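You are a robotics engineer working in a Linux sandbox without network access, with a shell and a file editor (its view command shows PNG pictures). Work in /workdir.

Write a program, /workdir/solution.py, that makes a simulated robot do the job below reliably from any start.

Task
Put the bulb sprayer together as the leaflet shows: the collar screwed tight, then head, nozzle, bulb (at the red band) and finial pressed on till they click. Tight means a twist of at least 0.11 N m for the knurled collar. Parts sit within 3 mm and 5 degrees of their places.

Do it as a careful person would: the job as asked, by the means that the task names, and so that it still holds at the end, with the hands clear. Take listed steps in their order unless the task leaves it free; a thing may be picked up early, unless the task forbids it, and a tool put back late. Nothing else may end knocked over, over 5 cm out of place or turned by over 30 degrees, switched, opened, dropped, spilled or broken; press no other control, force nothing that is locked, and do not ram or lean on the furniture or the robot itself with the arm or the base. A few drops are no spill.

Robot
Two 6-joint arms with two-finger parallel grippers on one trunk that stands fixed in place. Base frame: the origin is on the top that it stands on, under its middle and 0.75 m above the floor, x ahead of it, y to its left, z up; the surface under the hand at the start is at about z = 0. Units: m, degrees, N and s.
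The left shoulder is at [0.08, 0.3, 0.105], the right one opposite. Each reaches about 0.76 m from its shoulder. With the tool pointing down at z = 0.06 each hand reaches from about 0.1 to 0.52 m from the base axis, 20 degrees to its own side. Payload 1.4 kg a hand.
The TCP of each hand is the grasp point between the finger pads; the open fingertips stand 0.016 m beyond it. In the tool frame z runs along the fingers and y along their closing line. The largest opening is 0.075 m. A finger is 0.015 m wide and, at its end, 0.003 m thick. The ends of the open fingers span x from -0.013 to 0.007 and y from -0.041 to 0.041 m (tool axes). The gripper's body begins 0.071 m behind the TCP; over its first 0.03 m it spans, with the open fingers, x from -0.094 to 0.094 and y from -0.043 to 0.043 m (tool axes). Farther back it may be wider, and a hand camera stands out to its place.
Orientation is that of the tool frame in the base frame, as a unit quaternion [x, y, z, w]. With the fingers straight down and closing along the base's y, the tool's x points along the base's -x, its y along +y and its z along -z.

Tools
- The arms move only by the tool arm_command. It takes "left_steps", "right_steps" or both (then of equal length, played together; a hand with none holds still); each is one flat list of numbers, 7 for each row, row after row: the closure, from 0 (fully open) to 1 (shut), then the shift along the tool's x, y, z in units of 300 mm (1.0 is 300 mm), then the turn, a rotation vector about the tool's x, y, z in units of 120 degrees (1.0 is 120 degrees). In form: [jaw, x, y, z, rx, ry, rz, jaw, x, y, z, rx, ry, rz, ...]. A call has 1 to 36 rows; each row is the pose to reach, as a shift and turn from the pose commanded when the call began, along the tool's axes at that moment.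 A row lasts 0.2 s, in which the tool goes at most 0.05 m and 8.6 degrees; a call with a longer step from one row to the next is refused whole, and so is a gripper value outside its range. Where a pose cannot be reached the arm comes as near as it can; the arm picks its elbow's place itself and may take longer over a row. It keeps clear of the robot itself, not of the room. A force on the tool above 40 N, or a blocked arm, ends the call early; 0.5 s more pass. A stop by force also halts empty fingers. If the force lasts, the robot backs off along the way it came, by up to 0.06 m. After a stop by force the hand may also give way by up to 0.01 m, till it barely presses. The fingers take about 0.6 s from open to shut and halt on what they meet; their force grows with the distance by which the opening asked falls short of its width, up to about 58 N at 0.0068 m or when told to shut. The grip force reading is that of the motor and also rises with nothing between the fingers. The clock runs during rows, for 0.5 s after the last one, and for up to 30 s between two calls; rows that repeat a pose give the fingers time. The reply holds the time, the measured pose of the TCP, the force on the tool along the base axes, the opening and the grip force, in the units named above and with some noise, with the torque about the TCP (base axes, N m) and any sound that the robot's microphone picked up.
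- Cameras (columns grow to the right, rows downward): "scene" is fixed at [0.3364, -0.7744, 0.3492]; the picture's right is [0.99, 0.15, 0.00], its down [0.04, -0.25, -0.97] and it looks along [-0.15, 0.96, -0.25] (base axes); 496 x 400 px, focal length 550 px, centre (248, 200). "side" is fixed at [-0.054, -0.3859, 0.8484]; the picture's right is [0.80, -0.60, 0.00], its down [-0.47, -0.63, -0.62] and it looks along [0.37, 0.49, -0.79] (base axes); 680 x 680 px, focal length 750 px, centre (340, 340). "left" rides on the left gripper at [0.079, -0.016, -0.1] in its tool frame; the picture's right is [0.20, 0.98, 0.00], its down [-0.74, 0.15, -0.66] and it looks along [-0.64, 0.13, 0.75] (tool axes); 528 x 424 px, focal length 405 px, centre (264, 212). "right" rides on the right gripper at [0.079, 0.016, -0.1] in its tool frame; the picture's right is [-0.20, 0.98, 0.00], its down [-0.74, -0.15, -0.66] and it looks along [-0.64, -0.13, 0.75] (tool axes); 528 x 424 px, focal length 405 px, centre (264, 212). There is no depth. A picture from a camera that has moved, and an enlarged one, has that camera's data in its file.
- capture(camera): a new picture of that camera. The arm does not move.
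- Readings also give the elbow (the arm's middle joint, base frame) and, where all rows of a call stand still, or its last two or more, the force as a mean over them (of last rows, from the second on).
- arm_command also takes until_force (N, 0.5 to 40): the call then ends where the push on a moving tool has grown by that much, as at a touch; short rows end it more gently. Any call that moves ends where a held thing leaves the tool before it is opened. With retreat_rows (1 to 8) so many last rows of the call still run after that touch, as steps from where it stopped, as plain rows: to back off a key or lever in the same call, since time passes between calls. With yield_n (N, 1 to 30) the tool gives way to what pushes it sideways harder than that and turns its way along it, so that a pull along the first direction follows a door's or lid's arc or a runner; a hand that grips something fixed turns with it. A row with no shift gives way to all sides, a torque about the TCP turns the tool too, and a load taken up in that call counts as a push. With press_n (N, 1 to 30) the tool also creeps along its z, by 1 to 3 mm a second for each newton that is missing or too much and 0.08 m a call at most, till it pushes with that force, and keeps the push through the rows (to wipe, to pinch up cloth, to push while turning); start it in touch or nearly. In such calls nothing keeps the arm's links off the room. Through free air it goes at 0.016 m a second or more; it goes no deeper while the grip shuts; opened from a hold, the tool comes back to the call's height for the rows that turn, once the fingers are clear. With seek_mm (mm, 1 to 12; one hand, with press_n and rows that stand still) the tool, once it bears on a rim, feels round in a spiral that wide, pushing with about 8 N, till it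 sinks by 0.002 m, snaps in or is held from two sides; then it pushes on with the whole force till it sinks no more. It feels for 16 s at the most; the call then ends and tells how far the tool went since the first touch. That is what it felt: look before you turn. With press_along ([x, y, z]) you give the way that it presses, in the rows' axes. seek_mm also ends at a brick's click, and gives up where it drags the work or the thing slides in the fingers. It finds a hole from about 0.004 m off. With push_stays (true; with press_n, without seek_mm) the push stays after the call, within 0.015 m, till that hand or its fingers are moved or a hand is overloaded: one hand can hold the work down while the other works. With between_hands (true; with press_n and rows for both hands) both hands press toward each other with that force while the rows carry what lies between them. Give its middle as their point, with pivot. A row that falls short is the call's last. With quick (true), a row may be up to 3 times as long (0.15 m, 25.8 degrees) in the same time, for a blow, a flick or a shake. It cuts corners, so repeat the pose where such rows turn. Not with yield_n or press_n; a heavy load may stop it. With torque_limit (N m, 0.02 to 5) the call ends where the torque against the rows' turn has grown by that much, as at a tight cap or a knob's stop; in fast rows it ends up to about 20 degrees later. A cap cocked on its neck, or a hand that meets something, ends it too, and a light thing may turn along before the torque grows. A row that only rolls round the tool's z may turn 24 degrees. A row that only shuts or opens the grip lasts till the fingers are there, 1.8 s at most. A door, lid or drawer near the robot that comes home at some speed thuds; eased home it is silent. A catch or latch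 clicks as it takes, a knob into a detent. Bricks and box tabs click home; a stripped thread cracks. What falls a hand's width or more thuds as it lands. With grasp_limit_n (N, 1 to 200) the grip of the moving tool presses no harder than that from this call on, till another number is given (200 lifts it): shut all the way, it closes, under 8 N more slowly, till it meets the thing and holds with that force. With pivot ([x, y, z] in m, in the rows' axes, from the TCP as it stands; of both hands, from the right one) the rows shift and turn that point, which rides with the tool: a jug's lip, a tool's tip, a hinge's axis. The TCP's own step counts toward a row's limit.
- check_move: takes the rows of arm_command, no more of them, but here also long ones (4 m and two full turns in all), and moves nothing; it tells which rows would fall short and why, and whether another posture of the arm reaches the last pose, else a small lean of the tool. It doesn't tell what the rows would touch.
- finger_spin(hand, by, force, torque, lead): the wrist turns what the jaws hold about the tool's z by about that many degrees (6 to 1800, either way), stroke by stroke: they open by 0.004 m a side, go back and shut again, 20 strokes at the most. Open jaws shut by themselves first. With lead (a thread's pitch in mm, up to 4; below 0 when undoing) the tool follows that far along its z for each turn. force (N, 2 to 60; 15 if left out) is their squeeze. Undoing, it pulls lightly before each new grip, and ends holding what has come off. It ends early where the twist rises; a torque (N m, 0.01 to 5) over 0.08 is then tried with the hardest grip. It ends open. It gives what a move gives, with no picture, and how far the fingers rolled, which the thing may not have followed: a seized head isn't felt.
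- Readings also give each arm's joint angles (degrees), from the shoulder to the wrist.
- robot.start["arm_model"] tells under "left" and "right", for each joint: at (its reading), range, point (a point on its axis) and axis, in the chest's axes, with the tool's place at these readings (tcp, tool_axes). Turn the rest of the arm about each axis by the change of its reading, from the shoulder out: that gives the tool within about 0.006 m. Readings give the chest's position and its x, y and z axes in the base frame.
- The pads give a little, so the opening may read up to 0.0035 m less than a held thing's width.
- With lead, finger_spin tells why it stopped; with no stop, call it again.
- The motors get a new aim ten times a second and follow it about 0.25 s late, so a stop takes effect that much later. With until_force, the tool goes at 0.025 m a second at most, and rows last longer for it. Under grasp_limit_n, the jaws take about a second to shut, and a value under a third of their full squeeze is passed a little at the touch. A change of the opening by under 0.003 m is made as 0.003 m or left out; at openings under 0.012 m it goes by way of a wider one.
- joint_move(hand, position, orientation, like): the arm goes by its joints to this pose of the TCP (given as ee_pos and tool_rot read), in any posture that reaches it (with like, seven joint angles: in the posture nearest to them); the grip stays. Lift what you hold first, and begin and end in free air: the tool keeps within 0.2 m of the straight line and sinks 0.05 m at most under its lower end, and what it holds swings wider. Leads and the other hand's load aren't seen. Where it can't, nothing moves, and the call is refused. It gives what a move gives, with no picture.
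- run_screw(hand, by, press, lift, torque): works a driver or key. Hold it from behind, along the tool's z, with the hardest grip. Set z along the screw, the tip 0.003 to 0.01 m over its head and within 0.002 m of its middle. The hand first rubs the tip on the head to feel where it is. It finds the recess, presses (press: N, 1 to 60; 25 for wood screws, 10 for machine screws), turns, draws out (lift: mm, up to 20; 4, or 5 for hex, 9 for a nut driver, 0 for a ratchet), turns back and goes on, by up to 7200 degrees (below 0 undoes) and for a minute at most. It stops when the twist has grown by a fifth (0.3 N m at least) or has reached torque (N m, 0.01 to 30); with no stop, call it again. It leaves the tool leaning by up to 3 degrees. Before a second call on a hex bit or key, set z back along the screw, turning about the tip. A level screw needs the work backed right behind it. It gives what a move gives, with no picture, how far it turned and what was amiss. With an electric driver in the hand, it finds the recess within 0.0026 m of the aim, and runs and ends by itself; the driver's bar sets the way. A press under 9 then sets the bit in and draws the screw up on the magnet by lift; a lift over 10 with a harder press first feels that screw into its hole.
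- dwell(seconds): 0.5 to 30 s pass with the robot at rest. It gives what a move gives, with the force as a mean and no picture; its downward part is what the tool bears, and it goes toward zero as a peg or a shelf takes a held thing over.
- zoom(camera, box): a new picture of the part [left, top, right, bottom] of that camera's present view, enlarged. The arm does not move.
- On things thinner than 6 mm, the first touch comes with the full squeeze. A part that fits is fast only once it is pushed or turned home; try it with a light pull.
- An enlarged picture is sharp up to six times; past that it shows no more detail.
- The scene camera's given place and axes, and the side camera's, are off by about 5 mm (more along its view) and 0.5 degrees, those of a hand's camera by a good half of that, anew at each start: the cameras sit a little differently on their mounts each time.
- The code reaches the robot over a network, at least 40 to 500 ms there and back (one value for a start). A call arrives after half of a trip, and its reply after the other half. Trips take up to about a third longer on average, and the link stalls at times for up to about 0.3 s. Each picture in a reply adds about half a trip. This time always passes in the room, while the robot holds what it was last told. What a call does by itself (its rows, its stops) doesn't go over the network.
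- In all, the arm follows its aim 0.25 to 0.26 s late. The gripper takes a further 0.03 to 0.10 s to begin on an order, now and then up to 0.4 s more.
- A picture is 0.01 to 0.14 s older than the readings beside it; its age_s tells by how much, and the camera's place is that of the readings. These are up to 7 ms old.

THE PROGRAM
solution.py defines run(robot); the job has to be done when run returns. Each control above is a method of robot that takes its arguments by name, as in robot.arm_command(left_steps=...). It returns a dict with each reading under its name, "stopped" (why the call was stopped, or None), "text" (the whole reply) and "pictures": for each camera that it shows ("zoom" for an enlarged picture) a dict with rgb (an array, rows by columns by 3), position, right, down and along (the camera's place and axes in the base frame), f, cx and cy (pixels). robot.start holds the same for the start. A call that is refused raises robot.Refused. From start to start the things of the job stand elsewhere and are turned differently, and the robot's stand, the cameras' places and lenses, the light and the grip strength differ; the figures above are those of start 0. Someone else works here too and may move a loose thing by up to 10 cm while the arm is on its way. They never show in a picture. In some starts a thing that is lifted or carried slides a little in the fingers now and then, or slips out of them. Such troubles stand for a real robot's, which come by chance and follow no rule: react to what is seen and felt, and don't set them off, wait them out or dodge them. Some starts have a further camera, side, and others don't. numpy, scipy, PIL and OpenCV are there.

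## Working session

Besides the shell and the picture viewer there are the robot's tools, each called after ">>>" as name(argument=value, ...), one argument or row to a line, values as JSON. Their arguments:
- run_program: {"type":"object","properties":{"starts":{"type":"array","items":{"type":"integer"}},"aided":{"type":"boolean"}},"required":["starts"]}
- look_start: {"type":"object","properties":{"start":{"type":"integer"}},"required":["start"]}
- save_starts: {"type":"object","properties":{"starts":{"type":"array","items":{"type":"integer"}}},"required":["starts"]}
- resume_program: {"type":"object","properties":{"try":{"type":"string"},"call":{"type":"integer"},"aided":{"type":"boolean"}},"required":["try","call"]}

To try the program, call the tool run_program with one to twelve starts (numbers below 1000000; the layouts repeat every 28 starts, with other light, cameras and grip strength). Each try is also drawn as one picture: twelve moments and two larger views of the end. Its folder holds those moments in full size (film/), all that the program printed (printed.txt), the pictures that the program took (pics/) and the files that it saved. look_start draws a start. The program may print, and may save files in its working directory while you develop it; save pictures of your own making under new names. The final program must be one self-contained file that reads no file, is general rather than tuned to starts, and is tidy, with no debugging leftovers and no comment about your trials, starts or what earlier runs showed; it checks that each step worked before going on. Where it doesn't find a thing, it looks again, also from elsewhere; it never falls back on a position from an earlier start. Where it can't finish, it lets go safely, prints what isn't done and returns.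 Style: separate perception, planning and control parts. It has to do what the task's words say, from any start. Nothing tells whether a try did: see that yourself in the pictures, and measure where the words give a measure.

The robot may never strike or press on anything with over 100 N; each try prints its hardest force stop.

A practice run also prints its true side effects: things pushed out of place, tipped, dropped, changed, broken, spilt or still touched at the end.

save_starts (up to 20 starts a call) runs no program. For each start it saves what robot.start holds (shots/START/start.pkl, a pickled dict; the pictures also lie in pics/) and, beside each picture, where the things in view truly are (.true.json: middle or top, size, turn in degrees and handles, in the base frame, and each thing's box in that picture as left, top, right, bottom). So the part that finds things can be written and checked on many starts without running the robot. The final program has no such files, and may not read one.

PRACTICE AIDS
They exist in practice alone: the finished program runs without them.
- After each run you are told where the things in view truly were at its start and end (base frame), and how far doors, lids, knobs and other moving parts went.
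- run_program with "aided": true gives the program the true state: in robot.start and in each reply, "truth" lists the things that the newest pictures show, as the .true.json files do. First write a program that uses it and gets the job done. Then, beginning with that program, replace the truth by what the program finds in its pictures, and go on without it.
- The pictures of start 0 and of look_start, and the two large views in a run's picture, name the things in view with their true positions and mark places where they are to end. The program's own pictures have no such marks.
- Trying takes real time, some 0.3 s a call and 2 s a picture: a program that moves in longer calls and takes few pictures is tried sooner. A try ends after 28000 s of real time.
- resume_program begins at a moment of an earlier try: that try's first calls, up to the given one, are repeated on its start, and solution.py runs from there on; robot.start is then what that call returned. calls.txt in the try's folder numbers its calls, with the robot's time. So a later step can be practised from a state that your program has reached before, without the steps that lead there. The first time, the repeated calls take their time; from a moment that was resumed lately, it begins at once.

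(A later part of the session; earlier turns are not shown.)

>>> run_program(
  starts=[200,201,202,203,204,205,206,207,208,209,210,211],
)

```text
start 200: the program ran to its end; ended at 628 s after 376 calls; force stops 0; side effects: none; picture: runs/044_start200/film.png
truly, at the start (base frame, m): cut glass flacon middle [0.366, 0.026, 0.048], turned -152.0 degrees; fluted neck ring middle [0.267, 0.254, 0.014], turned 124.0 degrees; dip tube middle [0.358, 0.27, 0.052], turned -90.0 degrees; knurled collar middle [0.368, 0.18, 0.017], turned -90.0 degrees; spray head middle [0.179, -0.078, 0.011], turned 160.0 degrees; spray nozzle middle [0.268, -0.161, 0.023], turned 166.0 degrees; netted bulb middle [0.378, -0.134, 0.029], turned 92.0 degrees; enamel finial middle [0.205, 0.224, 0.017], turned -42.0 degrees; sprayer leaflet middle [0.558, 0.119, 0.133], turned -86.0 degrees; sprayer kit board middle [0.313, 0.05, 0.036], turned -90.0 degrees
truly, at the end (base frame, m): cut glass flacon middle [0.244, 0.024, 0.048], turned 79.0 degrees; fluted neck ring middle [0.244, 0.024, 0.07], turned 108.0 degrees; dip tube middle [0.244, 0.023, 0.067], turned 105.0 degrees; knurled collar middle [0.244, 0.024, 0.084], turned 0.0 degrees; spray head middle [0.244, 0.024, 0.111], turned -161.0 degrees; spray nozzle middle [0.27, 0.033, 0.115], turned -71.0 degrees; netted bulb middle [0.194, 0.006, 0.115], turned 109.0 degrees; enamel finial middle [0.244, 0.024, 0.137], turned 175.0 degrees; sprayer leaflet middle [0.558, 0.119, 0.133], turned -86.0 degrees; sprayer kit board middle [0.313, 0.05, 0.036], turned -90.0 degrees
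The sprayer is together.

start 201: the program ran to its end; ended at 687 s after 414 calls; force stops 0; side effects: none; picture: runs/044_start201/film.png
truly, at the start (base frame, m): cut glass flacon middle [0.233, 0.082, 0.048], turned 39.0 degrees; fluted neck ring middle [0.19, 0.205, 0.014], turned 71.0 degrees; dip tube middle [0.304, 0.271, 0.052], turned -89.0 degrees; knurled collar middle [0.374, 0.199, 0.017], turned -10.0 degrees; spray head middle [0.236, -0.112, 0.017], turned -93.0 degrees; spray nozzle middle [0.219, -0.161, 0.023], turned 167.0 degrees; netted bulb middle [0.329, -0.133, 0.029], turned 92.0 degrees; enamel finial middle [0.169, 0.257, 0.017], turned 7.0 degrees; sprayer leaflet middle [0.544, 0.075, 0.133], turned -80.0 degrees; sprayer kit board middle [0.262, 0.05, 0.036], turned -89.0 degrees; fan kit board middle [0.216, 0.084, -0.18], turned -90.0 degrees
truly, at the end (base frame, m): cut glass flacon middle [0.23, 0.007, 0.048], turned 44.0 degrees; fluted neck ring middle [0.23, 0.007, 0.07], turned -156.0 degrees; dip tube middle [0.23, 0.007, 0.067], turned -105.0 degrees; knurled collar middle [0.23, 0.007, 0.084], turned -29.0 degrees; spray head middle [0.23, 0.007, 0.111], turned -152.0 degrees; spray nozzle middle [0.255, 0.02, 0.115], turned -61.0 degrees; netted bulb middle [0.183, -0.019, 0.115], turned 118.0 degrees; enamel finial middle [0.23, 0.007, 0.137], turned -72.0 degrees; sprayer leaflet middle [0.544, 0.075, 0.133], turned -80.0 degrees; sprayer kit board middle [0.262, 0.05, 0.036], turned -89.0 degrees
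The sprayer is together.

start 202: the program ran to its end; ended at 855 s after 444 calls; force stops 0; side effects: none; picture: runs/044_start202/film.png
truly, at the start (base frame, m): cut glass flacon middle [0.325, 0.104, 0.048], turned -78.0 degrees; fluted neck ring middle [0.238, -0.05, 0.014], turned 133.0 degrees; dip tube middle [0.358, 0.27, 0.052], turned -90.0 degrees; knurled collar middle [0.411, 0.217, 0.017], turned 132.0 degrees; spray head middle [0.183, -0.051, 0.011], turned 93.0 degrees; spray nozzle middle [0.268, -0.161, 0.023], turned 166.0 degrees; netted bulb middle [0.378, -0.134, 0.029], turned 92.0 degrees; enamel finial middle [0.172, 0.294, 0.008], turned 54.0 degrees; sprayer leaflet middle [0.572, 0.131, 0.133], turned -92.0 degrees; sprayer kit board middle [0.313, 0.05, 0.036], turned -90.0 degrees; fan kit board middle [0.266, 0.084, -0.18], turned -90.0 degrees
truly, at the end (base frame, m): cut glass flacon middle [0.265, 0.015, 0.048], turned 136.0 degrees; fluted neck ring middle [0.265, 0.015, 0.07], turned -46.0 degrees; dip tube middle [0.264, 0.016, 0.067], turned 22.0 degrees; knurled collar middle [0.265, 0.015, 0.084], turned 106.0 degrees; spray head middle [0.265, 0.015, 0.111], turned -161.0 degrees; spray nozzle middle [0.291, 0.025, 0.115], turned -71.0 degrees; netted bulb middle [0.215, -0.002, 0.115], turned 109.0 degrees; enamel finial middle [0.265, 0.015, 0.137], turned -68.0 degrees; sprayer leaflet middle [0.572, 0.131, 0.133], turned -92.0 degrees; sprayer kit board middle [0.313, 0.05, 0.036], turned -90.0 degrees
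Mishap: the finial is not where it was.
The sprayer is together.

start 203: the program ran to its end; ended at 684 s after 424 calls; force stops 0; side effects: none; picture: runs/044_start203/film.png
truly, at the start (base frame, m): cut glass flacon middle [0.351, -0.074, 0.048], turned 159.0 degrees; fluted neck ring middle [0.205, 0.132, 0.014], turned 61.0 degrees; dip tube middle [0.362, 0.202, 0.052], turned -89.0 degrees; knurled collar middle [0.37, 0.142, 0.017], turned 41.0 degrees; spray head middle [0.246, -0.152, 0.017], turned -134.0 degrees; netted bulb middle [0.387, -0.202, 0.029], turned 93.0 degrees; enamel finial middle [0.258, 0.227, 0.017], turned -29.0 degrees; sprayer leaflet middle [0.575, -0.055, 0.133], turned -97.0 degrees; sprayer kit board middle [0.32, -0.019, 0.036], turned -89.0 degrees; fan kit board middle [0.266, 0.034, -0.18], turned -90.0 degrees
truly, at the end (base frame, m): cut glass flacon middle [0.233, 0.022, 0.048], turned 162.0 degrees; fluted neck ring middle [0.233, 0.022, 0.07], turned 11.0 degrees; dip tube middle [0.233, 0.022, 0.067], turned -115.0 degrees; knurled collar middle [0.233, 0.022, 0.084], turned -134.0 degrees; spray head middle [0.233, 0.022, 0.111], turned -179.0 degrees; spray nozzle middle [0.261, 0.022, 0.115], turned -89.0 degrees; netted bulb middle [0.18, 0.02, 0.115], turned 91.0 degrees; enamel finial middle [0.233, 0.022, 0.137], turned -69.0 degrees; sprayer kit board middle [0.32, -0.018, 0.036], turned -89.0 degrees; sprayer leaflet middle [0.575, -0.055, 0.133], turned -97.0 degrees
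Mishap: the flacon is not where it was.
The sprayer is together.

start 204: the program ran to its end; ended at 704 s after 428 calls; force stops 0; side effects: none; picture: runs/044_start204/film.png
truly, at the start (base frame, m): cut glass flacon middle [0.243, 0.005, 0.048], turned 179.0 degrees; fluted neck ring middle [0.269, 0.11, 0.014], turned -111.0 degrees; dip tube middle [0.31, 0.205, 0.052], turned -90.0 degrees; knurled collar middle [0.376, 0.13, 0.017], turned -177.0 degrees; spray head middle [0.283, -0.147, 0.017], turned 115.0 degrees; spray nozzle middle [0.223, -0.227, 0.023], turned 167.0 degrees; netted bulb middle [0.333, -0.199, 0.029], turned 92.0 degrees; enamel finial middle [0.175, 0.215, 0.017], turned 80.0 degrees; sprayer leaflet middle [0.536, -0.016, 0.133], turned -91.0 degrees; sprayer kit board middle [0.266, -0.016, 0.036], turned -90.0 degrees
truly, at the end (base frame, m): cut glass flacon middle [0.241, 0.004, 0.048], turned 174.0 degrees; fluted neck ring middle [0.242, 0.003, 0.07], turned -136.0 degrees; dip tube middle [0.241, 0.004, 0.067], turned -91.0 degrees; knurled collar middle [0.241, 0.004, 0.084], turned 161.0 degrees; spray head middle [0.241, 0.004, 0.111], turned -179.0 degrees; spray nozzle middle [0.269, 0.005, 0.115], turned -88.0 degrees; netted bulb middle [0.188, 0.003, 0.115], turned 91.0 degrees; enamel finial middle [0.241, 0.004, 0.137], turned 131.0 degrees; sprayer kit board middle [0.266, -0.016, 0.036], turned -90.0 degrees; sprayer leaflet middle [0.536, -0.016, 0.133], turned -91.0 degrees
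The sprayer is together.

start 205: the program ran to its end; ended at 686 s after 362 calls; force stops 0; side effects: none; picture: runs/044_start205/film.png
truly, at the start (base frame, m): cut glass flacon middle [0.258, -0.027, 0.048], turned -38.0 degrees; fluted neck ring middle [0.313, 0.264, 0.014], turned -101.0 degrees; dip tube middle [0.308, 0.22, 0.052], turned -90.0 degrees; knurled collar middle [0.34, 0.147, 0.017], turned -18.0 degrees; spray head middle [0.2, -0.138, 0.017], turned -112.0 degrees; spray nozzle middle [0.218, -0.211, 0.023], turned 167.0 degrees; netted bulb middle [0.328, -0.184, 0.029], turned 92.0 degrees; enamel finial middle [0.261, 0.182, 0.017], turned -80.0 degrees; sprayer leaflet middle [0.533, 0.013, 0.133], turned -87.0 degrees; sprayer kit board middle [0.263, 0.0, 0.036], turned -90.0 degrees
truly, at the end (base frame, m): cut glass flacon middle [0.243, 0.019, 0.048], turned -31.0 degrees; fluted neck ring middle [0.242, 0.019, 0.07], turned 51.0 degrees; dip tube middle [0.243, 0.019, 0.067], turned -117.0 degrees; knurled collar middle [0.243, 0.019, 0.084], turned -21.0 degrees; spray head middle [0.243, 0.019, 0.111], turned 176.0 degrees; spray nozzle middle [0.271, 0.017, 0.115], turned -94.0 degrees; netted bulb middle [0.19, 0.022, 0.115], turned 86.0 degrees; enamel finial middle [0.243, 0.019, 0.137], turned -73.0 degrees; sprayer leaflet middle [0.533, 0.013, 0.133], turned -87.0 degrees; sprayer kit board middle [0.263, 0.0, 0.036], turned -90.0 degrees
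The sprayer is together.

start 206: the program ran to its end; ended at 706 s after 371 calls; force stops 0; side effects: none; picture: runs/044_start206/film.png
truly, at the start (base frame, m): cut glass flacon middle [0.295, 0.034, 0.048], turned -151.0 degrees; fluted neck ring middle [0.141, -0.14, 0.011], turned -66.0 degrees; dip tube middle [0.308, 0.22, 0.052], turned -90.0 degrees; knurled collar middle [0.344, 0.129, 0.017], turned 46.0 degrees; spray head middle [0.298, -0.1, 0.017], turned 169.0 degrees; spray nozzle middle [0.218, -0.211, 0.023], turned 166.0 degrees; netted bulb middle [0.328, -0.184, 0.029], turned 92.0 degrees; enamel finial middle [0.195, 0.218, 0.017], turned 62.0 degrees; sprayer leaflet middle [0.544, -0.051, 0.133], turned -80.0 degrees; sprayer kit board middle [0.263, 0.0, 0.036], turned -90.0 degrees
truly, at the end (base frame, m): cut glass flacon middle [0.249, 0.02, 0.048], turned 83.0 degrees; fluted neck ring middle [0.25, 0.021, 0.07], turned 142.0 degrees; dip tube middle [0.249, 0.019, 0.067], turned 109.0 degrees; knurled collar middle [0.249, 0.02, 0.084], turned -93.0 degrees; spray head middle [0.249, 0.02, 0.111], turned -163.0 degrees; spray nozzle middle [0.276, 0.028, 0.115], turned -72.0 degrees; netted bulb middle [0.198, 0.004, 0.115], turned 107.0 degrees; enamel finial middle [0.249, 0.02, 0.137], turned -69.0 degrees; sprayer leaflet middle [0.544, -0.051, 0.133], turned -80.0 degrees; sprayer kit board middle [0.263, 0.0, 0.036], turned -90.0 degrees
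The sprayer is together.

start 207: the program ran to its end; ended at 733 s after 429 calls; force stops 0; side effects: none; picture: runs/044_start207/film.png
truly, at the start (base frame, m): cut glass flacon middle [0.229, 0.076, 0.048], turned -111.0 degrees; fluted neck ring middle [0.266, 0.311, 0.014], turned 53.0 degrees; dip tube middle [0.293, 0.253, 0.052], turned -88.0 degrees; knurled collar middle [0.338, 0.172, 0.017], turned -103.0 degrees; spray head middle [0.138, -0.142, 0.013], turned -80.0 degrees; spray nozzle middle [0.219, -0.181, 0.023], turned 169.0 degrees; netted bulb middle [0.328, -0.149, 0.029], turned 94.0 degrees; enamel finial middle [0.236, 0.235, 0.017], turned 109.0 degrees; sprayer leaflet middle [0.519, 0.0, 0.133], turned -96.0 degrees; sprayer kit board middle [0.256, 0.032, 0.036], turned -88.0 degrees
truly, at the end (base frame, m): cut glass flacon middle [0.239, 0.027, 0.048], turned -110.0 degrees; fluted neck ring middle [0.239, 0.027, 0.07], turned 171.0 degrees; dip tube middle [0.239, 0.027, 0.067], turned -123.0 degrees; knurled collar middle [0.239, 0.027, 0.084], turned -173.0 degrees; spray head middle [0.239, 0.027, 0.111], turned -147.0 degrees; spray nozzle middle [0.263, 0.042, 0.115], turned -57.0 degrees; netted bulb middle [0.195, -0.002, 0.115], turned 123.0 degrees; enamel finial middle [0.239, 0.027, 0.137], turned -10.0 degrees; sprayer kit board middle [0.256, 0.032, 0.036], turned -88.0 degrees; sprayer leaflet middle [0.519, 0.0, 0.133], turned -96.0 degrees
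The sprayer is together.

start 208: the program ran to its end; ended at 693 s after 423 calls; force stops 0; side effects: none; picture: runs/044_start208/film.png
truly, at the start (base frame, m): cut glass flacon middle [0.209, 0.093, 0.048], turned 51.0 degrees; fluted neck ring middle [0.217, -0.102, 0.014], turned 107.0 degrees; dip tube middle [0.31, 0.227, 0.052], turned -90.0 degrees; knurled collar middle [0.321, 0.137, 0.017], turned -90.0 degrees; spray head middle [0.158, -0.11, 0.017], turned 128.0 degrees; spray nozzle middle [0.223, -0.204, 0.023], turned 167.0 degrees; netted bulb middle [0.333, -0.176, 0.029], turned 92.0 degrees; enamel finial middle [0.262, 0.166, 0.017], turned 162.0 degrees; sprayer leaflet middle [0.509, 0.038, 0.133], turned -88.0 degrees; sprayer kit board middle [0.267, 0.007, 0.036], turned -90.0 degrees
truly, at the end (base frame, m): cut glass flacon middle [0.239, 0.019, 0.048], turned 56.0 degrees; fluted neck ring middle [0.239, 0.019, 0.07], turned 96.0 degrees; dip tube middle [0.239, 0.019, 0.067], turned -120.0 degrees; knurled collar middle [0.239, 0.019, 0.084], turned -84.0 degrees; spray head middle [0.239, 0.019, 0.111], turned -150.0 degrees; spray nozzle middle [0.264, 0.033, 0.115], turned -60.0 degrees; netted bulb middle [0.193, -0.007, 0.115], turned 120.0 degrees; enamel finial middle [0.239, 0.019, 0.137], turned -37.0 degrees; sprayer leaflet middle [0.509, 0.038, 0.133], turned -88.0 degrees; sprayer kit board middle [0.267, 0.007, 0.036], turned -90.0 degrees
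The sprayer is together.

start 209: the program ran to its end; ended at 703 s after 388 calls; force stops 0; side effects: none; picture: runs/044_start209/film.png
truly, at the start (base frame, m): cut glass flacon middle [0.31, -0.021, 0.048], turned -70.0 degrees; fluted neck ring middle [0.174, 0.209, 0.014], turned -117.0 degrees; dip tube middle [0.308, 0.22, 0.052], turned -90.0 degrees; knurled collar middle [0.344, 0.162, 0.017], turned 51.0 degrees; spray head middle [0.128, -0.151, 0.008], turned 126.0 degrees; spray nozzle middle [0.218, -0.211, 0.023], turned 166.0 degrees; netted bulb middle [0.328, -0.184, 0.029], turned 92.0 degrees; enamel finial middle [0.177, 0.271, 0.017], turned 89.0 degrees; sprayer leaflet middle [0.534, -0.044, 0.133], turned -93.0 degrees; green fan stick middle [0.351, -0.263, -0.17], turned -90.0 degrees; red fan stick middle [0.286, -0.263, -0.17], turned -90.0 degrees; fan guard stick middle [0.221, -0.263, -0.17], turned -90.0 degrees; sprayer kit board middle [0.263, 0.0, 0.036], turned -90.0 degrees; blue fan stick middle [0.156, -0.263, -0.17], turned -90.0 degrees; yellow fan stick middle [0.091, -0.263, -0.17], turned -90.0 degrees
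truly, at the end (base frame, m): cut glass flacon middle [0.245, 0.019, 0.048], turned -66.0 degrees; fluted neck ring middle [0.245, 0.02, 0.07], turned 7.0 degrees; dip tube middle [0.245, 0.019, 0.067], turned -117.0 degrees; knurled collar middle [0.245, 0.019, 0.084], turned 40.0 degrees; spray head middle [0.245, 0.019, 0.111], turned 178.0 degrees; spray nozzle middle [0.273, 0.019, 0.115], turned -92.0 degrees; netted bulb middle [0.192, 0.021, 0.115], turned 88.0 degrees; enamel finial middle [0.245, 0.019, 0.137], turned -67.0 degrees; sprayer leaflet middle [0.534, -0.044, 0.133], turned -93.0 degrees; sprayer kit board middle [0.263, 0.0, 0.036], turned -90.0 degrees; green fan stick middle [0.351, -0.263, -0.17], turned -90.0 degrees; red fan stick middle [0.286, -0.263, -0.17], turned -90.0 degrees; fan guard stick middle [0.221, -0.263, -0.17], turned -90.0 degrees
Mishap: the finial is not where it was.
The sprayer is together.

start 210: the program ran to its end; ended at 755 s after 395 calls; force stops 0; side effects: none; picture: runs/044_start210/film.png
truly, at the start (base frame, m): cut glass flacon middle [0.196, 0.022, 0.048], turned 13.0 degrees; fluted neck ring middle [0.254, 0.103, 0.014], turned -36.0 degrees; dip tube middle [0.308, 0.22, 0.052], turned -90.0 degrees; knurled collar middle [0.362, 0.151, 0.017], turned 37.0 degrees; spray head middle [0.278, -0.113, 0.017], turned 54.0 degrees; spray nozzle middle [0.218, -0.211, 0.023], turned 167.0 degrees; netted bulb middle [0.328, -0.184, 0.029], turned 92.0 degrees; enamel finial middle [0.229, 0.26, 0.017], turned 166.0 degrees; sprayer leaflet middle [0.512, 0.035, 0.133], turned -94.0 degrees; sprayer kit board middle [0.263, 0.0, 0.036], turned -90.0 degrees
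truly, at the end (base frame, m): cut glass flacon middle [0.231, 0.01, 0.048], turned -6.0 degrees; fluted neck ring middle [0.231, 0.011, 0.07], turned -145.0 degrees; dip tube middle [0.231, 0.01, 0.067], turned -127.0 degrees; knurled collar middle [0.231, 0.01, 0.084], turned 172.0 degrees; spray head middle [0.231, 0.01, 0.111], turned -165.0 degrees; spray nozzle middle [0.258, 0.017, 0.115], turned -76.0 degrees; netted bulb middle [0.18, -0.003, 0.115], turned 105.0 degrees; enamel finial middle [0.231, 0.01, 0.137], turned -168.0 degrees; sprayer leaflet middle [0.512, 0.035, 0.133], turned -94.0 degrees; sprayer kit board middle [0.263, 0.0, 0.036], turned -90.0 degrees
Mishap: the finial is not where it was.
The sprayer is together.

start 211: the program ran to its end; ended at 912 s after 493 calls; force stops 0; side effects: none; picture: runs/044_start211/film.png
truly, at the start (base frame, m): cut glass flacon middle [0.321, 0.113, 0.048], turned 116.0 degrees; fluted neck ring middle [0.21, 0.205, 0.014], turned 19.0 degrees; dip tube middle [0.34, 0.283, 0.052], turned -87.0 degrees; knurled collar middle [0.405, 0.216, 0.017], turned 41.0 degrees; spray head middle [0.174, -0.05, 0.008], turned 161.0 degrees; spray nozzle middle [0.275, -0.153, 0.023], turned 169.0 degrees; netted bulb middle [0.383, -0.119, 0.029], turned 95.0 degrees; enamel finial middle [0.317, 0.312, 0.017], turned -73.0 degrees; sprayer kit board middle [0.308, 0.061, 0.036], turned -87.0 degrees; sprayer leaflet middle [0.587, 0.051, 0.133], turned -86.0 degrees
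truly, at the end (base frame, m): cut glass flacon middle [0.254, 0.021, 0.048], turned -87.0 degrees; fluted neck ring middle [0.254, 0.021, 0.07], turned -42.0 degrees; dip tube middle [0.254, 0.022, 0.067], turned 55.0 degrees; knurled collar middle [0.254, 0.021, 0.084], turned -16.0 degrees; spray head middle [0.254, 0.021, 0.111], turned -160.0 degrees; spray nozzle middle [0.282, 0.031, 0.116], turned -72.0 degrees; netted bulb middle [0.248, 0.129, 0.026], turned 12.0 degrees; enamel finial middle [0.32, 0.312, 0.017], turned -17.0 degrees; sprayer kit board middle [0.308, 0.061, 0.036], turned -87.0 degrees; sprayer leaflet middle [0.587, 0.051, 0.133], turned -86.0 degrees
Mishap: the left hand stopped on its way: stopped in row 9 (left hand): the held thing left the tool; the commanded pose is now the measured one.
Mishap: the push was cut short: stopped in row 4 (left hand): the arm was blocked (hand on something outside); the commanded pose is now the measured one.
Mishap: the flacon is not where it was.
Mishap: the bulb is not where it was.
Mishap: the bulb can't be put on as it is held.
Mishap: the bulb can't be put on as it is held.
Mishap: the bulb can't be put on as it is held.
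Not done: the bulb, the finial.
```

```bash
cd /workdir && cp solution.py tmp/final_044.py && cat runs/044_start211/printed.txt | cut -c1-200 | tail -12; tail -150 runs/044_start211/calls.txt | cut -c1-230; ls runs/044_start211 runs/044_start211/pics | tail -30
```

```text
Mishap: the left hand stopped on its way: stopped in row 9 (left hand): the held thing left the tool; the commanded pose is now the measured one.
Mishap: the push was cut short: stopped in row 4 (left hand): the arm was blocked (hand on something outside); the commanded pose is now the measured one.
Mishap: the flacon is not where it was.
Mishap: the bulb is not where it was.
Mishap: the bulb can't be put on as it is held.
Mishap: the bulb can't be put on as it is held.
Mishap: the bulb can't be put on as it is held.
Not done: the bulb, the finial.
344 661.9 s arm_command
345 662.8 s arm_command
346 663.8 s arm_command
347 664.0 s zoom
348 664.4 s zoom
349 666.4 s arm_command
350 667.3 s arm_command
351 667.6 s zoom
352 668.0 s zoom
353 670.5 s arm_command
354 670.7 s zoom
355 671.1 s zoom
356 673.7 s arm_command
357 674.0 s zoom
358 674.3 s zoom
359 677.3 s arm_command
360 677.6 s zoom
361 678.0 s zoom
362 681.2 s arm_command
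363 682.8 s arm_command
364 684.5 s arm_command
365 686.0 s arm_command
366 687.6 s arm_command
367 689.2 s arm_command
368 690.7 s arm_command
369 692.3 s arm_command
370 693.9 s arm_command
371 695.4 s arm_command
372 697.0 s arm_command
373 698.6 s arm_command
374 698.8 s zoom
375 699.2 s zoom
376 704.1 s arm_command
377 705.1 s arm_command
378 706.1 s arm_command
379 707.0 s arm_command
380 708.0 s arm_command
381 709.0 s arm_command
382 709.9 s arm_command
383 711.0 s arm_command
384 711.2 s zoom
385 711.6 s zoom
386 714.2 s arm_command
387 715.1 s arm_command
388 716.1 s arm_command
389 717.1 s arm_command
390 718.0 s arm_command
391 719.0 s arm_command
392 720.0 s arm_command
393 720.2 s zoom
394 720.6 s zoom
395 722.9 s arm_command
396 724.0 s arm_command
397 725.0 s arm_command
398 725.9 s arm_command
399 726.9 s arm_command
400 727.9 s arm_command
401 728.8 s arm_command
402 729.8 s arm_command
403 730.0 s zoom
404 730.4 s zoom
405 732.8 s arm_command
406 733.8 s arm_command
407 734.0 s zoom
408 734.4 s zoom
409 736.8 s arm_command
410 737.0 s zoom
411 737.4 s zoom
412 740.4 s arm_command
413 741.9 s arm_command
414 743.5 s arm_command
415 745.1 s arm_command
416 746.6 s arm_command
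417 748.2 s arm_command
418 749.7 s arm_command
419 751.3 s arm_command
420 752.5 s arm_command
421 753.6 s arm_command
422 755.2 s arm_command
423 763.4 s arm_command
424 764.7 s arm_command
425 765.0 s check_move
426 766.6 s arm_command
427 766.8 s zoom
428 768.5 s arm_command
429 772.9 s arm_command
430 774.0 s arm_command
431 775.2 s arm_command
432 779.0 s arm_command
433 784.0 s arm_command
434 788.0 s arm_command
435 788.3 s capture
436 790.4 s arm_command
437 790.6 s capture
438 792.8 s arm_command
439 793.0 s capture
440 801.1 s arm_command
441 801.4 s capture
442 810.0 s arm_command
443 810.3 s check_move
444 811.6 s arm_command
445 811.9 s check_move
446 815.9 s arm_command
447 816.2 s zoom
448 820.4 s arm_command
449 824.0 s arm_command
450 824.2 s capture
451 827.6 s arm_command
452 827.8 s capture
453 830.0 s arm_command
454 830.2 s capture
455 837.6 s arm_command
456 837.8 s capture
457 845.8 s arm_command
458 847.2 s arm_command
459 847.4 s check_move
460 848.8 s arm_command
461 849.0 s check_move
462 855.1 s arm_command
463 855.4 s zoom
464 857.0 s arm_command
465 858.9 s arm_command
466 859.9 s arm_command
467 860.8 s arm_command
468 861.8 s arm_command
469 862.8 s arm_command
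470 863.9 s arm_command
471 865.7 s arm_command
472 874.4 s arm_command
473 880.3 s arm_command
474 881.4 s arm_command
475 882.6 s arm_command
476 885.9 s arm_command
477 886.1 s check_move
478 887.5 s arm_command
479 887.8 s check_move
480 889.2 s arm_command
481 889.4 s zoom
482 891.1 s arm_command
483 892.7 s arm_command
484 893.7 s arm_command
485 894.6 s arm_command
486 895.6 s arm_command
487 896.8 s arm_command
488 898.4 s arm_command
489 900.1 s arm_command
490 902.4 s arm_command
491 903.9 s arm_command
492 905.0 s arm_command
493 912.3 s arm_command
456_zoom.json
456_zoom.png
458_zoom.json
458_zoom.png
459_zoom.json
459_zoom.png
476_zoom.json
476_zoom.png
484_left.json
484_left.png
486_left.json
486_left.png
488_left.json
488_left.png
490_left.json
490_left.png
497_zoom.json
497_zoom.png
500_right.json
500_right.png
502_right.json
502_right.png
504_right.json
504_right.png
506_right.json
506_right.png
514_zoom.json
514_zoom.png
532_zoom.json
532_zoom.png
```

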